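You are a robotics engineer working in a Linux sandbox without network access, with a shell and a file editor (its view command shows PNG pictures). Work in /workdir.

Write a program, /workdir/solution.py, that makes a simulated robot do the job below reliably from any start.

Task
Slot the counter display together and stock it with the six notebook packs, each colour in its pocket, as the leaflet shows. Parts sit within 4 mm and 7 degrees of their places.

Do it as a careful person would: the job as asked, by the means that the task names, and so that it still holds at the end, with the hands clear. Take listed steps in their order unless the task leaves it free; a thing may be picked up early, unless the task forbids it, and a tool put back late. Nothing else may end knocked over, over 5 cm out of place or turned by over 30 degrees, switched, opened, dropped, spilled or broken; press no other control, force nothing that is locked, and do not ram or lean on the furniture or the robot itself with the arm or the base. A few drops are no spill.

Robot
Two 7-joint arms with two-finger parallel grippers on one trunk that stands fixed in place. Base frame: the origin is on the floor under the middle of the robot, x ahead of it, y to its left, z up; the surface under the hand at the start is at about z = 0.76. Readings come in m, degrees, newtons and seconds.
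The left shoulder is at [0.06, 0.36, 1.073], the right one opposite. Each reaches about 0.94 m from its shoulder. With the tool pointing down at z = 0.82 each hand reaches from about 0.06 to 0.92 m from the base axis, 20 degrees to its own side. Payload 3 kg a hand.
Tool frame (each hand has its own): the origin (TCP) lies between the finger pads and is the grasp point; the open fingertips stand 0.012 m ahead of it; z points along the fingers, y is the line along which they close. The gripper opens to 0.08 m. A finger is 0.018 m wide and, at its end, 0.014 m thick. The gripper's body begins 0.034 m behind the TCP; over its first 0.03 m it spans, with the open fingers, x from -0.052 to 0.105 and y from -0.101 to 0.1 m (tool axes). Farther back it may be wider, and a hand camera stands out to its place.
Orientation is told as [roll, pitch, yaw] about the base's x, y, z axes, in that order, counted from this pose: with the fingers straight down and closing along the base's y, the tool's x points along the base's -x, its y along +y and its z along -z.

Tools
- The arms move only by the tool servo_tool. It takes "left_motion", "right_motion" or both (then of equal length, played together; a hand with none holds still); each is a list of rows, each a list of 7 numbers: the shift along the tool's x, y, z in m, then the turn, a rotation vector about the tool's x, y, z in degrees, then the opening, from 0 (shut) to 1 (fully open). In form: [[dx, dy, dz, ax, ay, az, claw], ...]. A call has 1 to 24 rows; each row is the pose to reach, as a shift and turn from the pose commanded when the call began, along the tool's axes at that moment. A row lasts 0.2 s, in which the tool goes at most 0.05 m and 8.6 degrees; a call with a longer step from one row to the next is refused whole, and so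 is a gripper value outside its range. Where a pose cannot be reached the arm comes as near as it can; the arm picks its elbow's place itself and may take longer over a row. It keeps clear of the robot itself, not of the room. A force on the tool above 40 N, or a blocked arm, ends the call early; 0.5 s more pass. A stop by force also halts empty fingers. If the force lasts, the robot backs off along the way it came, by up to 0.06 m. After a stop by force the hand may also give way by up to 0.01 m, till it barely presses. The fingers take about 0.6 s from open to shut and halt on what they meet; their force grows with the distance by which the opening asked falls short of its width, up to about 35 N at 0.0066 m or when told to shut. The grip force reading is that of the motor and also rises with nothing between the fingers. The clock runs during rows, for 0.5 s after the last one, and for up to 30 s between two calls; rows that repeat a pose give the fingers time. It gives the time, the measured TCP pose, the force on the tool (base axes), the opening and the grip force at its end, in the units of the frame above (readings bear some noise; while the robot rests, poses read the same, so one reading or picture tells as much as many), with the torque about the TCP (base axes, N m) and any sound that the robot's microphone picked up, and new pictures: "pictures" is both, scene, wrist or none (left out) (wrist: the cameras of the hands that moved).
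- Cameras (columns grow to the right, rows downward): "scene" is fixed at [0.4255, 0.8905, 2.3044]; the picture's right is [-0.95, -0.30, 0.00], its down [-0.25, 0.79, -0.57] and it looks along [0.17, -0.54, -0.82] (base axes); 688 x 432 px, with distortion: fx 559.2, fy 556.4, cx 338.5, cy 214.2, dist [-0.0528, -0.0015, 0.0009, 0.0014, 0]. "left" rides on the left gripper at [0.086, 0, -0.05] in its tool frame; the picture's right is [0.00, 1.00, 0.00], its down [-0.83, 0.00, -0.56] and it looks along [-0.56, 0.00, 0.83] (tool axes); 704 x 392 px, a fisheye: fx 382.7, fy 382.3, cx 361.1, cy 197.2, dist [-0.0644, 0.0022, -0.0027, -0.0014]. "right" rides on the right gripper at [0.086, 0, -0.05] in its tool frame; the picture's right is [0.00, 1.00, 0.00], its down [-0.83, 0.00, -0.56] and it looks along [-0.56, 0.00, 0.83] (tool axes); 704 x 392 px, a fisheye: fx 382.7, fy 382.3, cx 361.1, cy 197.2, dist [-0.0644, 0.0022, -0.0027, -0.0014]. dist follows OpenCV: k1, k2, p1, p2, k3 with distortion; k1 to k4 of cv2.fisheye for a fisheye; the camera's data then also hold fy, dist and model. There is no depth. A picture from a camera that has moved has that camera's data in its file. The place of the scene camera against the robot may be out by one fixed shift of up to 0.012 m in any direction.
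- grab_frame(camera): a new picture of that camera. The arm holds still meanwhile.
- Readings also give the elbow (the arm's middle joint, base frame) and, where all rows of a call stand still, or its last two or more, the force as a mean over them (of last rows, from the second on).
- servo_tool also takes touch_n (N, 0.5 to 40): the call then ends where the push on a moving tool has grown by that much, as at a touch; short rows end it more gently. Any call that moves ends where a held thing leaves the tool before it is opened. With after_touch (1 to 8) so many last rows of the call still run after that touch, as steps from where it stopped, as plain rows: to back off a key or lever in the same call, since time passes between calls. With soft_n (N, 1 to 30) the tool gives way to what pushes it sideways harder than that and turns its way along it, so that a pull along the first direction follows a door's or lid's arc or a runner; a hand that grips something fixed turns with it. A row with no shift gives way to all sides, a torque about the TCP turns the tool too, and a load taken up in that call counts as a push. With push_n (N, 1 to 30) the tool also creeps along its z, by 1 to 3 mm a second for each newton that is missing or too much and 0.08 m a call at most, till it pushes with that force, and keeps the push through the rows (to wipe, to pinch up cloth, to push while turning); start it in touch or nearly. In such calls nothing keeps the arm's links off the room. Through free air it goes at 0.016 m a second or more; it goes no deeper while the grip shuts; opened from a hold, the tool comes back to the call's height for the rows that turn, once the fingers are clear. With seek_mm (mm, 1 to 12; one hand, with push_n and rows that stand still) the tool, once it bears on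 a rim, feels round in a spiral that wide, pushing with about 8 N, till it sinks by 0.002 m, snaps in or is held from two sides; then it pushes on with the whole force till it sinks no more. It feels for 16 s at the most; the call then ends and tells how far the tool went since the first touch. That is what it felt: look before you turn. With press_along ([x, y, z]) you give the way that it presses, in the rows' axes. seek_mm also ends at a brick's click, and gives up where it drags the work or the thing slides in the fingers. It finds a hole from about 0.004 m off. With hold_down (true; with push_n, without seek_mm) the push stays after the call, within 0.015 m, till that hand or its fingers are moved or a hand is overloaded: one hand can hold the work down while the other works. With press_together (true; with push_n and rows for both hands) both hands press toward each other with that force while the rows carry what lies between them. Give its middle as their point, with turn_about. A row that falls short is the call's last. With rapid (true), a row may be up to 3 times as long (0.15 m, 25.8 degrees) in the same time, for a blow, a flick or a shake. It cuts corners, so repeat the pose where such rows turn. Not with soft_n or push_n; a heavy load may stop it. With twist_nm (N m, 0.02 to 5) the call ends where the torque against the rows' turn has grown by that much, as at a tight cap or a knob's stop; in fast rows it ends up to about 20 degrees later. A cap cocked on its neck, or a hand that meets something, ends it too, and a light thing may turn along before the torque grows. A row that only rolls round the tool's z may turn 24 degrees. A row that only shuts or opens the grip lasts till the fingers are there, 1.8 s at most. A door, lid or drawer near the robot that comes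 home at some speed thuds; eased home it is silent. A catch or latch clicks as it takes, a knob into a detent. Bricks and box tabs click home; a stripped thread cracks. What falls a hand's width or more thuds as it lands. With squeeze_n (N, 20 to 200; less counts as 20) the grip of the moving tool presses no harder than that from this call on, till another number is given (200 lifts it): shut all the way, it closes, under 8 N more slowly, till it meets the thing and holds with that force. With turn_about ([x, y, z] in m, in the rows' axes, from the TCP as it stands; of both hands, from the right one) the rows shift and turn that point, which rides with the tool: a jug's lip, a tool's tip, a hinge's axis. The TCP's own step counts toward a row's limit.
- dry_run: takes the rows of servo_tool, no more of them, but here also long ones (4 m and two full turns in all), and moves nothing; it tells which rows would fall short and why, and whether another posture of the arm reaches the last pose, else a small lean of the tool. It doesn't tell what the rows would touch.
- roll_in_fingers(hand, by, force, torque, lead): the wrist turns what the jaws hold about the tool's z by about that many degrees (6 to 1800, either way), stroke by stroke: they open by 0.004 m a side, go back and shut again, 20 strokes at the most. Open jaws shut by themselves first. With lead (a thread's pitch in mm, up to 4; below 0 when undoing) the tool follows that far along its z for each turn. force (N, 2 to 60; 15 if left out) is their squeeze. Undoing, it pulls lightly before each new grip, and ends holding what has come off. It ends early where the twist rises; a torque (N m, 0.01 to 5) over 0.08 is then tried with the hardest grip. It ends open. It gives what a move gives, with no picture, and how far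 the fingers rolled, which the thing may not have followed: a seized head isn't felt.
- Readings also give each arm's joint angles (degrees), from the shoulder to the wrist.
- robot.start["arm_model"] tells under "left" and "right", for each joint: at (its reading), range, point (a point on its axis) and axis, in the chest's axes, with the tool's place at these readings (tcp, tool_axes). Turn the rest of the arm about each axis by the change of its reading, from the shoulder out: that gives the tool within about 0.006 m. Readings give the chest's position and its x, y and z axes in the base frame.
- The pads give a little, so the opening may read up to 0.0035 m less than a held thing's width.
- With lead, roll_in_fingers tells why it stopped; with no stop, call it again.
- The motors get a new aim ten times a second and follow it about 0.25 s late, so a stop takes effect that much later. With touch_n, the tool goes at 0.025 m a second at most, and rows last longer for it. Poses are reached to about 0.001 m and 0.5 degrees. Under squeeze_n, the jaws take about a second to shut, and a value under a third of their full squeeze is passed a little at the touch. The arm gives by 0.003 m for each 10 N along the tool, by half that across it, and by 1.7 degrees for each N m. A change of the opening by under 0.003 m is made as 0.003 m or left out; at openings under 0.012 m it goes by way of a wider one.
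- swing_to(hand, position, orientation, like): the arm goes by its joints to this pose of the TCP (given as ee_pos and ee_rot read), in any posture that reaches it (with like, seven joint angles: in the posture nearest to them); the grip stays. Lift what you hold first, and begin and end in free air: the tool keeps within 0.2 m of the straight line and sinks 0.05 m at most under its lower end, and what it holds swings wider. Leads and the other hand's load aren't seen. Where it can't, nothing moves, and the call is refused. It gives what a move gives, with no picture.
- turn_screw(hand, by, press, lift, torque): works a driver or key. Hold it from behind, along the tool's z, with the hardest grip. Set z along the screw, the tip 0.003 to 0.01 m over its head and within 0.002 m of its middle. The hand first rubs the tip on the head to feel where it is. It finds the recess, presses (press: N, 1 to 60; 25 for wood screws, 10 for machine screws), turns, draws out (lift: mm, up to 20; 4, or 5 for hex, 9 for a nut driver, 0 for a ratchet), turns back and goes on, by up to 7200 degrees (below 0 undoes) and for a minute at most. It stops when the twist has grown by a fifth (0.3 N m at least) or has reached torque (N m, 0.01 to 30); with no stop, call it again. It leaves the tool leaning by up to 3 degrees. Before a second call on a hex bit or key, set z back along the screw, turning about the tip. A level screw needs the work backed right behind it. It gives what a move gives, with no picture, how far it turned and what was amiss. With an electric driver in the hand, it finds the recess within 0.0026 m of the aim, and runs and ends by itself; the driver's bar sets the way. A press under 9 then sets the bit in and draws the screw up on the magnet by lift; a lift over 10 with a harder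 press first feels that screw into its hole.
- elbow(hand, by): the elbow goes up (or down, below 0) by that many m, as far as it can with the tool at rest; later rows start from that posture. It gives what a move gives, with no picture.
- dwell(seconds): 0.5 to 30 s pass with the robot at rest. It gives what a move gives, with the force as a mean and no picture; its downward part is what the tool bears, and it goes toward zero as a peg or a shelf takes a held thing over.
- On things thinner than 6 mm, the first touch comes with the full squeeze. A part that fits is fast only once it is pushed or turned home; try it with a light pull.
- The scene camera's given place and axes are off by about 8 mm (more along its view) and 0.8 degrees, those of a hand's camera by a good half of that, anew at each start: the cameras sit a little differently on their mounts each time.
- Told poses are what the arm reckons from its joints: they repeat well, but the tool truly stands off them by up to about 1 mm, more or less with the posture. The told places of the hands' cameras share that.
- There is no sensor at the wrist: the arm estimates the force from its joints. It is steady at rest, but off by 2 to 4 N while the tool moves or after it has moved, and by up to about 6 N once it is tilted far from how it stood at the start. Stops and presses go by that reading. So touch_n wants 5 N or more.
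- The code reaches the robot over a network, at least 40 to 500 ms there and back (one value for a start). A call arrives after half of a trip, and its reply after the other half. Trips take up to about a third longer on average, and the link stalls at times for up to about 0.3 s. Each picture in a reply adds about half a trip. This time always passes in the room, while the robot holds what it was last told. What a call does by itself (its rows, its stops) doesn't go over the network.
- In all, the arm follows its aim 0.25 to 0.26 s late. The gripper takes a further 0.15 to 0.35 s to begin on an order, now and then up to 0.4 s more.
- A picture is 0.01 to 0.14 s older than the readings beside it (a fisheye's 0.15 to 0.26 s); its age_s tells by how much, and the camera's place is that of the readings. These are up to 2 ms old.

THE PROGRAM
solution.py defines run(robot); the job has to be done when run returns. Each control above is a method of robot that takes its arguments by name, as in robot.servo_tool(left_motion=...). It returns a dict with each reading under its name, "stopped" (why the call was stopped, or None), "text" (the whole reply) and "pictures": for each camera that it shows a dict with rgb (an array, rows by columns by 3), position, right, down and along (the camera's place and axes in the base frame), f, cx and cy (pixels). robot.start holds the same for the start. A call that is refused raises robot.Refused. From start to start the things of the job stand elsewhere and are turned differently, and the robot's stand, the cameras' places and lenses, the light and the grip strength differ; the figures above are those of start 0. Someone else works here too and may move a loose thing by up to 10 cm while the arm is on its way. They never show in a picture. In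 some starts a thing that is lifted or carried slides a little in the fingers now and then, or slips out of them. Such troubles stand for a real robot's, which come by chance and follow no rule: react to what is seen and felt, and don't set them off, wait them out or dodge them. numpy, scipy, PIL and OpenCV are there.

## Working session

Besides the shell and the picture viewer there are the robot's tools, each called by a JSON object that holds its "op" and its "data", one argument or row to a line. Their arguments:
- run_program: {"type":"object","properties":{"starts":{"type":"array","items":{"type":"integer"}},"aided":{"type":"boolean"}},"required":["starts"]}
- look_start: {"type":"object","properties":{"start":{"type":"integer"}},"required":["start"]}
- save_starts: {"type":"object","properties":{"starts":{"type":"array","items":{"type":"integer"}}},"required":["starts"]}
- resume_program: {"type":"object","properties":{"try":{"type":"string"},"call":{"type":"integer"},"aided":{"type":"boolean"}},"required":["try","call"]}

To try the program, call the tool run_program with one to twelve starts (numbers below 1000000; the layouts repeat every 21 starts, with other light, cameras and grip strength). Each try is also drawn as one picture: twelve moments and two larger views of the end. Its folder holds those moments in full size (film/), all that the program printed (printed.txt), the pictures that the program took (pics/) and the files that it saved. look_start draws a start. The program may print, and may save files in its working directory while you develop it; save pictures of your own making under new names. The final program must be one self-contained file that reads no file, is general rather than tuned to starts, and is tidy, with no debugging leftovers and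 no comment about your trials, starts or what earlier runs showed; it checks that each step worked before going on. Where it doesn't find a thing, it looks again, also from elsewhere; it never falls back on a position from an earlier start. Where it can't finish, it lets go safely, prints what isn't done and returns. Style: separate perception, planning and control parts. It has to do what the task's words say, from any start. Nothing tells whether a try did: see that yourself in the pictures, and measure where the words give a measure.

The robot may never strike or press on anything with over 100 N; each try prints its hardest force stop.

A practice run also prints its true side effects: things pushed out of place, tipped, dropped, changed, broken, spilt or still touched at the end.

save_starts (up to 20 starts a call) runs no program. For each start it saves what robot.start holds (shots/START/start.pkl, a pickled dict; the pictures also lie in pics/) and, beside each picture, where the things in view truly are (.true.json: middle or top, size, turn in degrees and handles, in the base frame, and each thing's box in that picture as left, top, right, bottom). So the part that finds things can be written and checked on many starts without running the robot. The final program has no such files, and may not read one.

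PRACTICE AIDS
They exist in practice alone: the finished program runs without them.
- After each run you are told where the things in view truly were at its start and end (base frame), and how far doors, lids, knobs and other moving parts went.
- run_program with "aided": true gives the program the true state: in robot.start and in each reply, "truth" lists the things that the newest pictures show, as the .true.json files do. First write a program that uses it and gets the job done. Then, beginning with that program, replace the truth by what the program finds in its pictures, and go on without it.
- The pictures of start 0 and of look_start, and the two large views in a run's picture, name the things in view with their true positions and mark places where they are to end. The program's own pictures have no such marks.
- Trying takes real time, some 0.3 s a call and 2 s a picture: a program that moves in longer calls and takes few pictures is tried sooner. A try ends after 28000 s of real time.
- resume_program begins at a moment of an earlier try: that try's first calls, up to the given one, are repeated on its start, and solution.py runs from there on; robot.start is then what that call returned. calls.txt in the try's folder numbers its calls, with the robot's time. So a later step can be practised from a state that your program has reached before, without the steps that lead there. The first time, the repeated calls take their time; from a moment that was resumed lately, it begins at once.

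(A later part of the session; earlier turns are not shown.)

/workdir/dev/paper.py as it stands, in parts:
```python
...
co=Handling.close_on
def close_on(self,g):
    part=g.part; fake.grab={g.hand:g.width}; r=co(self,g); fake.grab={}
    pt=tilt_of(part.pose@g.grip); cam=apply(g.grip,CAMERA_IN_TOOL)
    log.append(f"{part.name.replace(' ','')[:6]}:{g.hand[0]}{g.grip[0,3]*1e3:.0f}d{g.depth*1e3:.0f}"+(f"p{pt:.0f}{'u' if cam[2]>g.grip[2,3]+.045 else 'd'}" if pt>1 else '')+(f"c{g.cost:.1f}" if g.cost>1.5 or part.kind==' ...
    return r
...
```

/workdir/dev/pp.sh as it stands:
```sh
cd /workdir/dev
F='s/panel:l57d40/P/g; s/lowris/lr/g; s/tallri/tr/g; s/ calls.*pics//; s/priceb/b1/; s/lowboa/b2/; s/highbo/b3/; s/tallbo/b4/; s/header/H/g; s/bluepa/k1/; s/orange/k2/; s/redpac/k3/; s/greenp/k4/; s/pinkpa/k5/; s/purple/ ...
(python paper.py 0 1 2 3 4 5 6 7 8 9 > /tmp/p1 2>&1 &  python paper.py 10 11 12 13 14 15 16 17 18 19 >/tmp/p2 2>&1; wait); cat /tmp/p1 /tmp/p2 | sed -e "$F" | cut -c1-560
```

```bash
cd /workdir && sed -i 's/^def close_on(self,g):/def close_on(self,g,pl):/; s/r=co(self,g);/r=co(self,g,pl);/' dev/paper.py && nproc && time bash dev/pp.sh
```

```text
2
0 [ 0.53 -0.05] tr:r0d40 lr:l0d24 dr20 carry40/13 carry43/13 NOCARRY dl20 NOCARRY dr20 NOCARRY dr20 NOCARRY dl20 NOCARRY dr20 NOCARRY dl20 NOCARRY dr20 NOCARRY dl20 TROUBLE the plinth could not be brought within reach | 131 11s
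1 [ 0.5156 -0.0587] lr:r0d13 lr:l0d13 dr20 P P S95/0[ lr:l0d13 b1:l0d13 ] P priceb:l-68d13 b2:l-68d13 b3:l-68d40 b4:l-35d40 S95/0[ H:l0d40 ] lr:l0d24 v101 lr:r0d13 v90 tr:r0d40 v117 tr:r0d40 v117 k1:r34d36 k2:r0d36 k3:r0d18 k4:r0d36 v8 k5:r0d36 v8 k6:r0d36 v8 post:r-7d40p36uc0.1 post:r-7d40p42uc1.0 REACH H:l0d40 | 487 15s
2 [ 0.53 -0.06] tr:r0d40 tr:r0d40 lr:l0d13 dr20 carry-17/9 carry-11/6 carry-17/5 carry-17/5 carry-29/4 carry-26/3 TWIST NOCARRY dr20 NOCARRY dr20 NOCARRY dr20 NOCARRY dr20 NOCARRY dr20 NOCARRY dr20 TROUBLE the plinth could not be brought within reach | 163 17s
3 [ 0.5157 -0.0659] tr:r0d40 lr:r0d24 dr20 P P S75/0[ b1:l0d13 ] P priceb:l-68d13 b2:l-68d13 b3:l-68d40 b4:l-35d40 S75/0[ H:l0d40 ] lr:l0d24 v101 lr:r0d24 v101 tr:r0d40 v117 tr:r0d40 v117 k1:r0d18 k2:r34d36 k3:r12d36 v8 k4:r0d36 v8 k5:r0d36 v8 k6:r0d36 v8 S40/20[ post:r-7d40p24dc0.5 ] post:r-7d40p18uc-2.4 post:r-7d40p18uc-2.3 H:l0d40 | 489 14s
4 [0.5167 0.0289] tr:r0d40 lr:l0d13 dl20 P P S85/0[ lr:l0d13 b1:l0d13 ] P priceb:l-68d13 b2:l-68d13 b3:l-68d40 b4:l-35d40 S85/0[ H:l0d40 ] lr:l0d24 v101 lr:l0d24 v101 tr:r0d40 v117 tr:r30d40 v117 k1:r24d36 k2:r12d36 k3:r0d36 v8 k4:r34d36p30d v11 k5:r0d36 v8 k6:r0d36 v8 post:r-7d40p12uc-2.3 post:r-7d40p12uc-2.5 H:l0d40 | 488 15s
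5 [ 0.53 -0.  ] tr:l0d40 lr:l-30d24 dr11 NUDGE20 lr:r-30d13 dr20 NOCARRY dr20 NOCARRY dl20 NOCARRY dr20 NOCARRY dl20 NOCARRY dr20 NOCARRY dl20 NOCARRY dr20 NOCARRY dl20 NOCARRY dr20 TROUBLE the plinth could not be brought within reach | 148 10s
6 [ 0.5288 -0.1001] tr:r0d40 lr:l0d24 lr:l0d24 dr20 carry27/14 carry25/13 P P S75/0[ lr:l0d24 b1:l0d13 ] P priceb:l-68d13 b2:l-68d13 b3:l-68d40 b4:l-35d40 S75/0[ H:l0d40 ] lr:l0d24 v101 lr:l0d24 v101 tr:r0d40 v117 tr:r0d40 v117 k1:r0d18 k2:r-12d18p15u k3:r0d36 v8 k4:r12d36 v8 k5:r0d36 v8 k6:r0d36 v8 post:r-7d40p12uc-2.4 post:r-7d40p24uc-2.1 H:l0d40 | 521 17s
7 [ 0.53 -0.06] tr:r0d40 lr:r0d24 lr:r0d24p20u dr20 NOCARRY dr20 NOCARRY dr20 NOCARRY dr20 NOCARRY dr20 NOCARRY dr20 NOCARRY dr20 NOCARRY dr20 NOCARRY dr20 NOCARRY dr20 TROUBLE the plinth could not be brought within reach | 137 13s
8 [ 0.516 -0.021] lr:l0d24 lr:r0d24 dr20 P P S85/0[ dl11 NUDGE40 lr:l0d24 b1:l0d13 ] P priceb:l-68d13 b2:l-68d13 b3:l-68d40 b4:l-35d40 S85/0[ H:l0d40 ] lr:l0d24 v101 TWIST lr:r-30d13p20d TWIST v92 tr:r0d40 v117 tr:r0d40 v117 k1:r0d36 k2:r0d36 k3:r0d18 k4:r0d36 v8 k5:r0d36 v8 k6:r0d36 v8 post:r-7d40p30uc-1.7 post:r-7d40p30uc-1.8 H:l0d40 | 498 15s
9 [ 0.528  -0.0601] tr:r0d40 lr:r0d24 dr20 carry-10/12 carry-10/12 P P S85/0[ lr:l0d24 b1:l0d13 ] P priceb:l-68d13 b2:l-68d13 b3:l-68d40 b4:l-35d40 S85/0[ H:l0d40 ] lr:r0d24 v101 lr:l0d24 v101 tr:r0d40 v117 tr:r0d40 v117 k1:r0d18 k2:r0d18 k3:r24d36 v8 k4:r0d36 v8 k5:r0d36 v8 k6:r0d36 v8 post:r-7d40p24uc-2.1 post:r-7d40p36uc-0.2 H:l0d40 | 508 14s
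10 [0.5281 0.07  ] tr:r0d40 lr:l0d24 dl20 carry-14/15 carry-12/13 P P S85/0[ lr:l15d13 b1:l0d13 ] P priceb:l-68d13 b2:l-68d13 b3:l-68d40 b4:l-35d40 S85/0[ H:l0d40 ] lr:l0d24 v101 lr:l0d24 v101 tr:r0d40 v117 tr:r0d40 v117 k1:r0d18 k2:r12d36 k3:r24d36 v8 k4:r0d36 v8 k5:r0d36 v8 k6:r0d36 v8 post:r-7d40p24uc-1.8 post:r-7d40p24uc-2.0 H:l0d40 | 507 17s
11 [ 0.53 -0.09] tr:r0d40 lr:l0d24 lr:l0d24 dr11 NUDGE60 tr:r30d40 dr20 carry17/10 carry11/6 TWIST NOCARRY dr20 NOCARRY dr20 NOCARRY dr20 NOCARRY dr20 NOCARRY dr20 NOCARRY dr20 NOCARRY dr20 NOCARRY dr20 TROUBLE the plinth could not be brought within reach | 165 17s
12 [0.53 0.03] tr:r0d40 lr:l0d24 lr:l0d24 dl20 carry10/15 NOCARRY tr:r0d40 tr:r0d40 lr:l0d13 P P S85/0[ lr:l0d13 b1:l0d13 ] P priceb:l-68d13 b2:l-68d13 b3:l-68d40 b4:l-35d40 S85/0[ H:l0d40 ] lr:l0d24 v101 lr:l0d24 v101 tr:r0d40 v117 tr:r0d40 v117 k1:r12d36 k2:r0d36 k3:r0d36 v8 k4:r0d36 v8 k5:r0d36 v8 k6:r0d36 v8 S40/20[ post:r-7d40p36dc1.9 ] post:r-7d40p24uc-1.9 post:r-7d40p24uc-2.0 H:l0d40 | 570 18s
13 [0.517  0.0405] tr:l0d40 lr:r0d24 lr:l0d13 dl20 P P P b1:l-68d13 b2:l-68d13 b3:l-68d40 S55/0[ lr:l0d13 H:l0d40 ] b4:l-35d40 S55/0[ H:l0d40 ] lr:l0d24 v101 lr:r0d24 v101 tr:l-30d26 v103 tr:r-15d13p20u v92 k1:r0d18 k2:r0d18 k3:r0d36 v8 k4:r0d36 v8 k5:r0d36 v8 k6:r0d36 v8 S40/20[ post:r-7d40p30uc-1.2 ] post:r-7d40p24uc-1.9 post:r-7d40p24uc-2.1 H:l0d40 | 514 15s
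14 [0.5254 0.0501] tr:l0d40 lr:r0d24 lr:r0d24 dr11 NUDGE80 dl20 carry-13/16 carry-9/11 P P S75/0[ tr:l0d40 b1:l0d13 ] P priceb:l-68d13 b2:l-68d13 b3:l-68d40 b4:l-35d40 S75/0[ H:l0d40 ] lr:r0d24 v101 lr:r0d24 v101 tr:l0d40 v117 tr:r-30d40p20d v119 k1:r0d18 k2:r0d27p15u k3:r0d36 v8 k4:r0d36 v8 k5:r0d36 v8 k6:r0d36 v8 post:r-7d40p12uc-2.2 post:r-7d40p18uc-2.3 H:l0d40 | 529 16s
15 [ 0.5174 -0.0809] tr:r0d40 lr:l0d24 lr:r0d13p20u dr20 P P S75/0[ lr:l0d24 b1:l0d13 ] P priceb:l-68d13 b2:l-68d13 b3:l-68d40 b4:l-35d40 S75/0[ H:l0d40 ] lr:l0d24 v101 lr:r15d24 v101 tr:r15d40 v117 tr:r0d40 v117 k1:r0d18 k2:r0d36 k3:r24d36 v8 k4:r0d36 v8 k5:r0d36 v8 k6:r0d36 v8 post:r-7d40p24uc-2.1 post:r-7d40p30dc0.2 H:l0d40 | 501 15s
16 [ 0.53 -0.07] tr:r0d40 lr:l0d13 lr:r0d24 dr20 carry6/15 carry6/15 P P S95/0[ lr:l0d13 b1:l0d13 ] P priceb:l-68d13 b2:l-68d13 b3:l-68d40 b4:l-35d40 S95/0[ H:l0d40 ] lr:l0d24 v101 lr:l0d24 v101 tr:r0d40 v117 tr:r0d40 v117 k1:r0d36 k2:r0d36 k3:r0d36 v8 k4:r0d36 v8 k5:r0d36 v8 k6:r0d36 v8 post:r-7d40p18dc-0.3 post:r-7d40p30dc0.2 H:l0d40 | 516 16s
17 [0.53 0.05] lr:r0d24 dl20 carry-27/12 carry-27/12 carry-32/1 NOCARRY tr:l0d40 lr:l-30d13 P P S75/0[ b1:l0d13 ] P priceb:l-68d13 b2:l-68d13 b3:l-68d40 b4:l-35d40 S75/0[ H:l0d40 ] lr:r0d24 v101 lr:l-30d24 v101 tr:l0d40 v117 tr:r0d40 v117 k1:r0d18 k2:r24d36 k3:r0d36 v8 k4:r0d36 v8 k5:r0d36 v8 k6:r0d36 v8 post:r-7d40p30uc-1.6 post:r-7d40p36uc0.1 H:l0d40 | 523 18s
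18 [0.5134 0.0278] lr:l0d24 lr:r0d24 dl11 NUDGE110 tr:l30d40p20d TWIST dl20 P P P b1:l-68d13 b2:l-68d13 b3:l-68d40 S35/0[ tr:l0d40 dr11 NUDGE40 H:l0d40 ] b4:l-35d40 S35/0[ H:l0d40 ] lr:r-30d13 v90 lr:l-30d13 v90 tr:l0d40 v117 tr:r0d40 v117 k1:r0d18 k2:r0d36 k3:r0d18 k4:r0d36 v8 k5:r0d36 v8 k6:r0d36 v8 S40/20[ post:r-7d40p54dc5.3 ] post:r-7d40p30uc-1.6 post:r-7d40p36dc1.7 H:l0d40 | 533 15s
19 [ 0.5152 -0.0995] tr:r0d40 lr:l0d24 lr:l0d24 dr20 P P S95/0[ lr:l0d24 dl11 NUDGE20 b1:l0d13 ] P priceb:l-68d13 b2:l-68d13 b3:l-68d40 b4:l-35d40 S95/0[ H:l0d40 ] lr:l0d24 v101 lr:r-30d13p20d v92 tr:r-15d40 v117 tr:r30d40 v117 k1:r0d18 k2:r0d36 k3:r34d36 v8 k4:r24d36 v8 k5:r0d36 v8 k6:r0d36 v8 post:r-7d40p18uc-2.3 post:r-7d40p24uc-2.1 H:l0d40 | 512 14s
real	2m42.445s
user	4m46.942s
sys	0m0.376s
```

```bash
cd /workdir; wc -l src/*.py; grep -n "def \|^class " src/c_planning.py
```

```text
   440 src/a_model.py
   447 src/b_perception.py
   251 src/bb_search.py
   206 src/bc_table.py
   691 src/c_planning.py
   139 src/d_control.py
   760 src/e_job.py
  2934 total
23:def tool_pose(position, yaw=0.0, pitch=0.0):
27:def backed_off(tool, distance):
31:def dot(first, second):
35:def tilt_of(tools):
40:class Wrist:
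43:    def __init__(self, hand, tools):
63:def reaches(hand, tools):
70:def within_reach(hand, tool):
80:def leg(hand, start, end, step=0.04, turn=7.5):
82:    def coordinates(tool):
97:def box_gaps(first, second, poses):
112:def clearance(movers, poses, scene, most=0.06):
128:def arm_room(hand, tools, scene):
133:def arms_apart(tools):
141:def room_for(body, places, scene, most=0.06):
146:def hand_movers(opening, hold=None):
152:def route(hand, start, goal, movers, scene):
172:def way_out(part, tool, movers, scene):
177:    def room_along(start, way):
186:def lift_for(movers, tool, scene, room):
193:class Grasp:
197:    def __init__(self, hand, grip, width, depth, cost):
202:    def gape(self):
207:    def flat_grip(self):
211:    def changed(self, **values):
217:def both_ways(*values):
234:def grasps_along(shape, frame, width, alongs, depths, pitches):
248:def plain_grasps(kind):
253:def pinches(kind):
265:def side_frames(low, high, closing):
275:def all_grasps(kind):
291:def hold_for(part, grasp):
298:def in_reach(options, place):
312:def with_room(options, place, scene, backs=(0,), least=0.0015, ample=0.0075):
326:def usable(options, place, scene, backs=(0,), least=0.0015):
339:def ways_to_take(part, options, scene, least=0.0015):
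342:    def snags(grasp):
353:class Goal:
356:    def __init__(self, part, place, scene, drop=0.0):
360:    def ways(self, options, least=0.0015, backs=(0,)):
367:def plan_grasp(part, scene, goal=None, least=0.0015):
375:def cost_of(grasp):
379:def plan_pick(part, scene, goal):
399:def plan_stops(part, goal, scene):
412:    def grips(ways):
431:def meetings(giver, takers, scene):
461:def relays(giver, takers, scene):
467:def cautious_steps(distance, narrows):
477:def post_corner(hand):
482:def entering_pose(kind, place, hand):
495:def plan_true_up(post, place, scene, hands):
503:def looking_pose(target, bearing, distance, dip=CAMERA_DIP, tilt=0.0):
510:def plan_lookout(hand, target, bearings, scene, keep_off=(), distances=(0.24, 0.28, 0.32, 0.36, 0.4, 0.45),
529:def plan_site(plinth, scene):
537:def turn_to(place, goal):
541:def swept_by(plinth, site):
549:def leading(flags):
554:def free_run(hand, tools, scene):
561:def plan_drag(plinth, site, scene):
574:def plan_carry(plinth, site, scene):
581:    def hold(hand, out, share):
604:def plan_touch(part, shifts, scene):
621:def plan_nudge(part, scene, handy):
639:def table_spots(near, span):
646:def plan_aside(hold, held, scene):
659:def plan_pull(rack, home, scene):
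678:def all_handy(rack, place, scene):
685:def plan_handle(rack, place, scene):
```

```bash
cd /workdir; diff src_031/c_planning.py src/c_planning.py
```

```text
19c19
< HANDS_APART, WRISTS_APART = 0.025, 0.2
---
> HANDS_APART, WRISTS_APART, ARMS_APART = 0.025, 0.2, 0.07
58,60c58,59
<         self.forearm = np.zeros(tools.shape)
<         self.forearm[..., :3, :] = np.stack([np.cross(np.cross(axis, out), forearm), np.cross(axis, out), forearm,
<                                              centre + SHOULDER[hand]], -1)
---
>         self.forearm, inward = np.zeros(tools.shape), SIDE[hand] * np.cross(axis, out)
>         self.forearm[..., :3, :] = np.stack([np.cross(inward, forearm), inward, forearm, centre + SHOULDER[hand]], -1)
128a128,140
> def arm_room(hand, tools, scene):
>     """The room that the forearm has, with the tool in each of these poses."""
>     return clearance([Body("forearm", np.eye(4), LOWER_ARM)], Wrist(hand, np.array(tools)).forearm, scene, 0.02)
> 
> 
> def arms_apart(tools):
>     """The room between the two arms, for each pair of their tools' poses."""
>     links = [((Body("forearm", np.eye(4), LOWER_ARM), Wrist(hand, tools[hand]).forearm),
>               (Body("palm", np.eye(4), PALM), tools[hand])) for hand in HANDS]
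>     return np.min([clearance([left], np.linalg.inv(at_right) @ at_left, [right], 0.1)
>                    for (left, at_left), (right, at_right) in itertools.product(*links)], axis=0)
> 
> 
286,290d297
< def turns_of(part):
<     """The turns that a part may have in its place."""
<     return same_outline(part.shape) if part.reversible else [np.eye(4)]
< 
< 
321c328
<     found, arm = [], [Body("forearm", np.eye(4), LOWER_ARM)]
---
>     found = []
327,328c334
<             rooms = [clearance(arm, Wrist(hand, backed_off(tools, back)).forearm, [*scene, TABLE], 0.01)
<                      for back in {0, max(backs)}]
---
>             rooms = [arm_room(hand, backed_off(tools, back), [*scene, TABLE]) for back in {0, max(backs)}]
342,343c348,349
<     options = usable(options, part.pose, firm, APPROACH, least)
<     options = with_room(options, part.pose, leaning, least=-0.006, ample=least)
---
>     options = usable(options, as_gripped(part), firm, APPROACH, least)
>     options = with_room(options, as_gripped(part), leaning, least=-0.006, ample=least)
519a526
> CARRY_LEAN = 15.0
541a549,553
> def leading(flags):
>     """How many of the flags are set, from the first one on."""
>     return int(np.argmin(np.r_[flags, False]))
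> 
> 
543,545c555,558
<     """The first of these poses, as far as the shut hand has reach and room."""
<     tools = list(itertools.takewhile(lambda tool: reaches(hand, tool), tools))
<     return tools and tools[:np.argmin(np.r_[clearance(hand_movers(0.0), tools, scene, 0.01) >= 0.008, False])]
---
>     """The first of these poses, as far as the shut hand and its arm have reach and room."""
>     tools = np.array(tools)
>     free = (clearance(hand_movers(0.0), tools, scene, 0.01) >= 0.008) & (arm_room(hand, tools, scene) >= 0.01)
>     return tools[:leading(reaches(hand, tools) & free)]
562,572c575,584
<     """Both hands take the plinth between their shut fingertips, and slide and turn it toward the site
<     as far as they can. Returns each hand's pose in the plinth's frame, and the plinth's poses."""
<     turn, half, movers = turn_to(plinth.pose, site), plinth.shape.size / 2, hand_movers(0.0)
<     shift = site[:3, 3] - plinth.pose[:3, 3]
<     places = [pose(shift * min(1, share * max(1, abs(turn) / 30))) @ plinth.pose @ pose(yaw=turn * share)
<               for share in np.linspace(0, 1, 3 + int(abs(turn) / 3 + np.linalg.norm(shift) / 0.01))]
< 
<     def holds(hand, out):
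<         sideways = np.copysign(1, turn) * np.cross(EZ, out)
<         for share, yaw in itertools.product(both_ways(0, 0.5, 1), range(0, 360, 45)):
<             lever = share * min(0.07, np.abs(sideways) @ half - 0.025)
---
>     """Both hands lean outward, take the plinth between their shut fingertips, and slide and turn it toward
>     the site as far as they can. Returns each hand's pose in the plinth's frame, and the plinth's poses."""
>     turn, half, shift = turn_to(plinth.pose, site), plinth.shape.size / 2, site[:3, 3] - plinth.pose[:3, 3]
>     places = np.array([pose(shift * min(1, share * max(1, abs(turn) / 30))) @ plinth.pose @ pose(yaw=turn * share)
>                        for share in np.linspace(0, 1, 3 + int(abs(turn) / 3 + np.linalg.norm(shift) / 0.01))])
> 
>     def hold(hand, out, share):
>         sideways, options = np.copysign(1, turn) * np.cross(EZ, out), []
>         lever = share * min(0.07, np.abs(sideways) @ half - 0.025)
>         for yaw in range(0, 360, 45):
574,579c586,590
<             grip = tool_pose(out * away + sideways * lever + (0.014 + FINGER_TIP) * EZ, yaw)
<             tools = itertools.takewhile(lambda tool: SIDE[hand] * (tool[1, 3] - plinth.pose[1, 3]) > 0.06,
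<                                         (place @ grip for place in places))
<             run = free_run(hand, tools, scene)
<             if len(run) >= min(4, len(places)):
<                 yield grip, lever, len(run), SIDE[hand] * run[len(run) // 2][1, 0]
---
>             tip = step_pose([*out * away + sideways * lever + 0.015 * EZ, *np.cross(EZ, out) * CARRY_LEAN])
>             grip = tip @ tool_pose(FINGER_TIP * EZ, yaw)
>             run = free_run(hand, places @ grip, scene)
>             options.append((len(run), SIDE[hand] * (places[len(run) // 2] @ grip)[1, 0], lever, grip))
>         return max(options, key=lambda option: option[0] + option[1])
581c592
<     options = []
---
>     plans = []
583,590c594,601
<         for pair in itertools.product(holds("left", out), holds("right", -out)):
<             grips, levers, counts, cameras_out = zip(*pair)
<             if 0 <= sum(levers) <= 0.08:
<                 options.append((min(counts) + sum(cameras_out) / 2 - 10 * abs(levers[0] - levers[1]), min(counts), grips))
<     for _, count, (left, right) in sorted(options, key=lambda option: -option[0]):
<         if clearance(movers, inverse(right) @ left, movers, 0.1)[0] >= 0.085:
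<             return {"left": left, "right": right}, places[:count]
<     return None
---
>         if (plinth.pose[1, :3] @ out) > 0.2:
>             holds = [[hold(hand, SIDE[hand] * out, share) for share in both_ways(0, 0.5, 1)] for hand in HANDS]
>             for counts, cameras_out, levers, grips in itertools.starmap(zip, itertools.product(*holds)):
>                 grips = dict(zip(HANDS, grips))
>                 count = min(*counts, leading(arms_apart({hand: places @ grips[hand] for hand in HANDS}) >= ARMS_APART))
>                 if count >= min(4, len(places)) and 0 <= sum(levers) <= 0.08:
>                     plans.append((count + sum(cameras_out) / 2 - 10 * np.ptp(levers), grips, places[:count]))
>     return max(plans, key=lambda plan: plan[0])[1:] if plans else None
605,606c616,617
<             if reaches(hand, path).all() and clearance(hand_movers(0), path, scene).min() >= 0.008:
<                 return hand, list(path)
---
>             if len(free_run(hand, path, scene)) == len(path):
>                 return hand, path
670c681
<     return all(usable([grasp for grasp in plain_grasps(part.kind) if tilt_of(grasp.grip) < 1], motion @ part.pose, scene)
---
>     return all(usable([grasp for grasp in plain_grasps(part.kind) if tilt_of(grasp.grip) < 1], motion @ as_gripped(part), scene)
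678c689
<         for grasp in usable(options, place @ inverse(rack[0].pose) @ part.pose, scene):
---
>         for grasp in usable(options, place @ inverse(rack[0].pose) @ as_gripped(part), scene):
```

```bash
cd /workdir; cat src/c_planning.py | sed -n 1,345p
```

```text
# ======================================================================================
# PLANNING
# ======================================================================================

DOWN = np.diag([-1.0, 1.0, -1.0, 1.0])          # the tool with its fingers straight down
SIDE = {"left": 1, "right": -1}
OTHER = {"left": "right", "right": "left"}
SHOULDER = {hand: np.array([0.06, 0.36 * SIDE[hand], 1.073]) for hand in HANDS}
UPPER_ARM, FOREARM, FOREARM_KINK, WRIST_OFFSET, WRIST_TO_TCP = 0.3266, 0.3928, 12.0, 0.088, 0.207
LONGEST_STRETCH, SHORTEST_STRETCH, FARTHEST_ACROSS = 0.711, 0.24, 0.28
TWIST_MIDDLE, TWIST_SPAN = -45.0, 157.0         # of the last joint
MOST_BEND, MOST_ROLL = 135.0, 115.0             # between forearm and tool, and about the forearm
STEEPEST = 67.0                                 # the tool's tilt near to things
STAND_OFF = 0.065                               # of a hand that looks at what it is about to grip
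APPROACH = (0, 0.015, 0.03, STAND_OFF)          # where its room is checked on the way in
WAY_IN = 0.008                                  # from fingertips to a part, when they begin to feel their way
HANDS_APART, WRISTS_APART, ARMS_APART = 0.025, 0.2, 0.07
CAMERA_IN_TOOL, CAMERA_DIP = np.array([0.086, 0, -0.05]), 56.0


def tool_pose(position, yaw=0.0, pitch=0.0):
    return pose(position, yaw, pitch) @ DOWN


def backed_off(tool, distance):
    return tool @ pose((0, 0, -distance))


def dot(first, second):
    return (first * second).sum(-1, keepdims=True)


def tilt_of(tools):
    """How far the fingers point away from straight down."""
    return np.degrees(np.arccos(np.clip(-tools[..., 2, 2], -1, 1)))


class Wrist:
    """How an arm with its elbow up holds the tool, or each of several tools."""

    def __init__(self, hand, tools):
        axis = tools[..., :3, 2]
        forearm = flange = tools[..., :3, 3] - WRIST_TO_TCP * axis - SHOULDER[hand]
        for _ in range(2):
            out = unit(forearm - dot(forearm, axis) * axis)
            centre = flange - WRIST_OFFSET * out
            length = np.sqrt(dot(centre, centre))
            cosine = (length ** 2 + FOREARM ** 2 - UPPER_ARM ** 2) / (2 * length * FOREARM)
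            droop = np.arccos(np.clip(cosine, -1, 1)) + np.radians(FOREARM_KINK)
            under = unit(centre * centre[..., 2:] / length ** 2 - EZ)
            forearm = centre / length * np.cos(droop) + under * np.sin(droop)
        twist = np.degrees(np.arctan2(-dot(out, tools[..., :3, 1]), -dot(out, tools[..., :3, 0])))[..., 0]
        self.stretch, self.twist = length[..., 0], wrap(SIDE[hand] * twist - TWIST_MIDDLE)
        self.bend = np.degrees(np.arccos(np.clip(dot(forearm, axis)[..., 0], -1, 1)))
        self.roll = np.degrees(np.arccos(np.clip(dot(unit(np.cross(forearm, axis)), unit(np.cross(EZ, centre)))[..., 0], -1, 1)))
        self.forearm, inward = np.zeros(tools.shape), SIDE[hand] * np.cross(axis, out)
        self.forearm[..., :3, :] = np.stack([np.cross(inward, forearm), inward, forearm, centre + SHOULDER[hand]], -1)
        self.forearm[..., 3, 3] = 1


def reaches(hand, tools):
    wrist = Wrist(hand, tools)
    easy = (tilt_of(tools) < 25) | (wrist.roll <= np.minimum(4 * wrist.bend - 20, MOST_ROLL)) & (wrist.bend <= MOST_BEND)
    return (easy & (SHORTEST_STRETCH <= wrist.stretch) & (wrist.stretch <= LONGEST_STRETCH)
            & (np.abs(wrist.twist) <= TWIST_SPAN) & (-SIDE[hand] * tools[..., 1, 3] <= FARTHEST_ACROSS))


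def within_reach(hand, tool):
    """The pose, drawn toward the shoulder as far as the arm's length demands."""
    for _ in range(6):
        excess = Wrist(hand, tool).stretch - LONGEST_STRETCH
        if excess <= 0:
            break
        tool = pose(unit((SHOULDER[hand] - tool[:3, 3]) * (1, 1, 0)) * (excess + 0.0003)) @ tool
    return tool


def leg(hand, start, end, step=0.04, turn=7.5):
    """Poses along a straight line, with the tool turning the way round that the wrist can go."""
    def coordinates(tool):
        tilt = unit(np.cross(-EZ, tool[:3, 2])) * tilt_of(tool)
        out = tool[:3, 3] - SHOULDER[hand]
        middle = np.degrees(np.arctan2(out[1], out[0])) + TWIST_MIDDLE * SIDE[hand]
        yaw = yaw_of(step_pose([0, 0, 0, *-tilt]) @ tool @ DOWN)
        return np.r_[tool[:3, 3], tilt[:2], middle + wrap(yaw - middle)]

    first, change = coordinates(start), coordinates(end) - coordinates(start)
    if gap_between(start, end)[1] < 10:
        change[5] = wrap(change[5])
    count = int(max(np.linalg.norm(change[:3]) / step, np.linalg.norm(change[3:]) / turn)) + 1
    return [step_pose([*values[:5], 0]) @ pose(yaw=values[5]) @ DOWN
            for values in (first + change * (i + 1) / count for i in range(count))]


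def box_gaps(first, second, poses):
    """For each pose of the first boxes in the frame of the second, a lower bound of their
    distance, from the axes that may separate them. Boxes come as (lows, highs)."""
    turns = poses[:, :3, :3]
    own, eye = turns.transpose(0, 2, 1), np.broadcast_to(np.eye(3), turns.shape)
    mixed = np.cross(eye[:, :, None], own[:, None] + (1e-7, 2e-7, 3e-7)).reshape(-1, 9, 3)
    axes = np.concatenate([eye, own, unit(mixed)], axis=1)
    middles = (first[0] + first[1]) / 2 @ own + poses[:, None, :3, 3]
    at_first = axes @ middles.transpose(0, 2, 1)
    half_first = np.abs(axes @ turns) @ (first[1] - first[0]).T / 2
    at_second, half_second = axes @ (second[0] + second[1]).T / 2, np.abs(axes) @ (second[1] - second[0]).T / 2
    gaps = np.abs(at_first[..., None] - at_second[:, :, None]) - half_first[..., None] - half_second[:, :, None]
    return gaps.max(1).min((1, 2))


def clearance(movers, poses, scene, most=0.06):
    """For each pose, the room between the scene and the bodies that ride in that pose's frame."""
    poses = np.reshape(poses, (-1, 4, 4))
    room = np.full(len(poses), most)
    for mover, body in itertools.product(movers, scene):
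        relative = inverse(body.pose) @ poses @ mover.pose
        middles = relative[:, :3, :3] @ mover.shape.middle + relative[:, :3, 3]
        outside = np.maximum(np.abs(middles - body.shape.middle) - body.shape.size / 2, 0)
        near = np.linalg.norm(outside, axis=1) - np.linalg.norm(mover.shape.size) / 2 < room
        if near.any():
            gaps = box_gaps((mover.shape.lows, mover.shape.highs), (body.shape.lows, body.shape.highs),
                            relative[near])
            room[near] = np.minimum(room[near], gaps)
    return room


def arm_room(hand, tools, scene):
    """The room that the forearm has, with the tool in each of these poses."""
    return clearance([Body("forearm", np.eye(4), LOWER_ARM)], Wrist(hand, np.array(tools)).forearm, scene, 0.02)


def arms_apart(tools):
    """The room between the two arms, for each pair of their tools' poses."""
    links = [((Body("forearm", np.eye(4), LOWER_ARM), Wrist(hand, tools[hand]).forearm),
              (Body("palm", np.eye(4), PALM), tools[hand])) for hand in HANDS]
    return np.min([clearance([left], np.linalg.inv(at_right) @ at_left, [right], 0.1)
                   for (left, at_left), (right, at_right) in itertools.product(*links)], axis=0)


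def room_for(body, places, scene, most=0.06):
    """The room that a body would have in each of these places."""
    return clearance([Body(body.kind, np.eye(4), body.shape)], places, scene, most)


def hand_movers(opening, hold=None):
    """The bodies that ride with a tool: the hand, and what it holds."""
    movers = hand_bodies(np.eye(4), opening)
    return movers + [Body(hold.part.kind, inverse(hold.grip))] if hold else movers


def route(hand, start, goal, movers, scene):
    """Up, across and down, at the lowest height that leaves enough room. Returns the poses and that room."""
    floor, scene = max(start[2, 3], goal[2, 3]), [*scene, TABLE]
    at_start, at_goal = clearance(movers, [start, goal], scene)
    wanted, best = min(0.04, 0.9 * at_goal), None
    for height in np.arange(floor, max(1.33, floor + 0.01), 0.02):
        corners = [start, *(within_reach(hand, raised(end, height - end[2, 3])) for end in (start, goal)), goal]
        pairs = list(zip(corners, corners[1:]))
        up, across, down = (clearance(movers, leg(hand, *pair, 0.012, 4), scene).min() for pair in pairs)
        up -= min(at_start, 0)
        room = min(across, wanted) + 3 * min(up, down, 0)
        if best is None or room > best[0] + 0.002:
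            best = room, min(across, up, down), pairs
        if room >= wanted or across >= wanted and up < 0:
            break
    _, room, pairs = best
    path = [tool for pair in pairs if max(gap_between(*pair)) > 1e-4 for tool in leg(hand, *pair)]
    return [within_reach(hand, tool) for tool in path[:-1]] + [goal], room


def way_out(part, tool, movers, scene):
    """The shift that lifts a gripped part from among the things round it."""
    axes = [axis * np.sign(axis[2]) for axis in part.pose[:3, :3].T]
    ways = [way for way in (*axes, EZ, -tool[:3, 2]) if way[2] > 0.5]

    def room_along(start, way):
        path = [pose(way * lift) @ start for lift in np.arange(0.006, 0.12, 0.008)]
        return np.minimum(clearance(movers, path, scene), 0.001).mean()

    way = max(ways, key=lambda way: room_along(tool, way) + 0.0005 * way[2])
    lifts = np.arange(0.035, 0.13, 0.015)
    return way * next((lift for lift in lifts if room_along(pose(way * lift) @ tool, EZ) > 0), lifts[-1])


def lift_for(movers, tool, scene, room):
    """How far the tool has to be raised till its bodies have that much room."""
    lifts = np.arange(0, 0.3, 0.001)
    enough = clearance(movers, [raised(tool, lift) for lift in lifts], scene, room + 0.001) >= room
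    return lifts[np.argmax(enough)]


class Grasp:
    """A way to take a part: the hand, the tool's pose in the part's frame, the width between
    the fingers and how far they reach down the part's sides; once it is chosen, also the part."""

    def __init__(self, hand, grip, width, depth, cost):
        self.hand, self.grip, self.width, self.depth, self.cost = hand, grip, width, depth, cost
        self.part, self.first_grip = None, grip

    @property
    def gape(self):
        """How far the fingers open round the part."""
        return min(FULL_OPENING, self.width + (0.006 if self.width == PACK_THICKNESS else 0.011))

    @property
    def flat_grip(self):
        """The grip as the pads allow it: the part lies flat between them, and can only slide and turn there."""
        return self.first_grip @ step_pose(pose_step(inverse(self.first_grip) @ self.grip) * (1, 0, 1, 0, 1, 0))

    def changed(self, **values):
        grasp = copy.copy(self)
        vars(grasp).update(values)
        return grasp


def both_ways(*values):
    return sorted({sign * value for value in values for sign in (-1, 1)})


# The plain grips on an upright part: places along its top edge, depths of the fingertips under
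# that edge, and turns of the tool about its closing line. Deep grips bear a part that slides a little.
PLAIN_GRIPS = {
    "panel": ((NOTCH_AT[-1],), (0.04, 0.032, 0.024), (0,)),
    **dict.fromkeys([*BOARD_HEIGHT, "header"],
                    (both_ways(0, 0.035, 0.05, 0.058, 0.068), (0.04, 0.032, 0.024, 0.018, 0.013), (0,))),
    "low riser": (both_ways(0, 0.015, 0.03), (0.024, 0.013), both_ways(0, 20)),
    "tall riser": (both_ways(0, 0.015, 0.03), (0.04, 0.026, 0.013), both_ways(0, 20)),
    "pack": (both_ways(0, 0.012, 0.024, 0.034), (0.036, 0.027, 0.0175), both_ways(0, 15, 30)),
    "post": (both_ways(0, 0.007), (0.04, 0.024), both_ways(*range(0, 70, 6))),
}


def grasps_along(shape, frame, width, alongs, depths, pitches):
    """The grasps over one side of a part. The frame's z points out of that side, its y is the closing line."""
    found = []
    for along, depth, pitch, yaw in itertools.product(alongs, depths, pitches, (0, 180)):
        grip = frame @ tool_pose((along, 0, FINGER_TIP - depth)) @ pose(pitch=pitch, yaw=yaw)
        sight = inverse(grip) @ pose(shape.middle)
        poor_view = sight[0, 3] > 0.002
        lever = np.linalg.norm(np.cross(grip[:3, 3] - shape.middle, frame[:3, 2]))
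        found.append(Grasp(None, grip, width, depth, 20 * lever - 100 * depth + abs(pitch) / 20 + 2 * poor_view))
    rooms = clearance(hand_movers(found[0].gape), [grasp.grip for grasp in found], [Body("part", np.eye(4), shape)])
    return [grasp.changed(hand=hand) for grasp, room in zip(found, rooms) if room > 0.0003 for hand in HANDS]


@functools.cache
def plain_grasps(kind):
    shape = SHAPES[kind]
    return grasps_along(shape, pose(shape.size * EZ), PACK_THICKNESS if kind == "pack" else shape.size[1], *PLAIN_GRIPS[kind])


def pinches(kind):
    """The blocks of a part that fit between the fingers, each with the axis along which they close."""
    shape = SHAPES[kind]
    low, high = shape.lows.min(0), shape.highs.max(0)
    if kind == "pack":
        return [(shape.lows[1] * (1, 1, 0), shape.highs[1], 1)]
    found = [(low, high, axis) for axis in range(3) if shape.size[axis] < FULL_OPENING - 0.004]
    if kind == "panel":
        found.append((low, np.array([2 * NOTCH_AT[0] - low[0], high[1], BOARD_HEIGHT["price board"] + SLOT_DEPTH]), 2))
    return found


def side_frames(low, high, closing):
    """The four sides of a block round its closing line: each one's frame, its length, and the depth under it."""
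    size, axes = high - low, np.eye(3)
    for out in (sign * axes[axis] for axis in range(3) if axis != closing for sign in (1, -1)):
        frame = pose((low + high + out * size) / 2)
        frame[:3, :3] = np.transpose([np.cross(axes[closing], out), axes[closing], out])
        yield frame, np.abs(frame[:3, 0]) @ size, np.abs(out) @ size


@functools.cache
def all_grasps(kind):
    """The grasps for a part that lies in any pose."""
    shape, found = SHAPES[kind], []
    for low, high, closing in pinches(kind):
        for frame, length, room in side_frames(low, high, closing):
            span = max(0.0, length / 2 - 0.012)
            alongs = np.linspace(-span, span, 1 + 2 * round(span / 0.024))
            depths = (0.002, 0.008) if room <= PLATE else [d for d in (0.012, 0.024, 0.038) if d < room + 0.011]
            pitches = both_ways(0, 15, 30) if room <= PLATE else both_ways(0, 20, 40, 60)
            found += grasps_along(shape, frame, round((high - low)[closing], 4), alongs, depths, pitches)
    on_part = [np.any(np.all((shape.lows - 0.003 < point) & (point < shape.highs + 0.003), axis=1))
               for point in (apply(grasp.grip, (0, 0, FINGER_TIP - min(grasp.depth / 2, 0.009))) for grasp in found)]
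    found = list(itertools.compress(found, on_part))
    return plain_grasps(kind) + [grasp.changed(cost=grasp.cost + 1.5 + 3 * (abs(grasp.grip[2, 1]) > 0.5)) for grasp in found]


def hold_for(part, grasp):
    """The opening to ask for and the hardest squeeze: the risers are light cartons."""
    if "riser" in part.kind:
        return grasp.width - 0.004, 20
    return 0.0, 24 if grasp.width == PACK_THICKNESS else 200


def in_reach(options, place):
    """The grasps with which their hands can come to the part there, hold it and lift it a little."""
    found = []
    for hand in HANDS:
        own = [grasp for grasp in options if grasp.hand == hand]
        tools = place @ np.reshape([grasp.grip for grasp in own], (-1, 4, 4))
        outside = tools @ step_pose(np.outer([-grasp.depth - WAY_IN for grasp in own], np.eye(6)[2]))
        able = (reaches(hand, tools) & reaches(hand, raised(tools, 0.035)) & reaches(hand, outside)
                & (tilt_of(tools) <= STEEPEST))
        strain = 3 * np.maximum(Wrist(hand, tools).stretch - 0.5, 0) + np.maximum(tilt_of(tools) - 30, 0) / 15
        found += [own[i].changed(cost=own[i].cost + strain[i]) for i in np.flatnonzero(able)]
    return found


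def with_room(options, place, scene, backs=(0,), least=0.0015, ample=0.0075):
    """The grasps whose hands have room there, and on the last stretch of their way in; the best first."""
    for back in backs:
        found = []
        for gape in {grasp.gape for grasp in options}:
            own = [grasp for grasp in options if grasp.gape == gape]
            tools = backed_off(place @ np.array([grasp.grip for grasp in own]), back)
            rooms = clearance(hand_movers(gape if back < STAND_OFF else FULL_OPENING), tools, scene, ample)
            found += [grasp.changed(cost=grasp.cost + (back == 0) * 200 * (ample - room))
                      for grasp, room in zip(own, rooms) if room >= least]
        options = found
    return sorted(options, key=lambda grasp: grasp.cost)


def usable(options, place, scene, backs=(0,), least=0.0015):
    """The grasps for which hand and forearm have reach and room with the part at that place."""
    found = []
    options = with_room(in_reach(options, place), place, [*scene, TABLE], backs, least, least + 0.006)
    for hand in HANDS:
        own = [grasp for grasp in options if grasp.hand == hand]
        if own:
            tools = place @ np.array([grasp.grip for grasp in own])
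            rooms = [arm_room(hand, backed_off(tools, back), [*scene, TABLE]) for back in {0, max(backs)}]
            found += itertools.compress(own, np.min(rooms, axis=0) >= 0.005)
    return sorted(found, key=lambda grasp: grasp.cost)


def ways_to_take(part, options, scene, least=0.0015):
    """The grasps with which the part can be taken where it is; those that have snagged come last.
    A board that leans toward the part gives way to the fingers."""
    def snags(grasp):
        return sum(np.abs(grasp.grip - grip).max() < 0.4 and gap_between(grasp.grip, grip)[0] < 0.02 for grip in part.snags)

    leaning = [body for body in scene if body is not part and body.shape.size[1] == PLATE and leans(body)]
```

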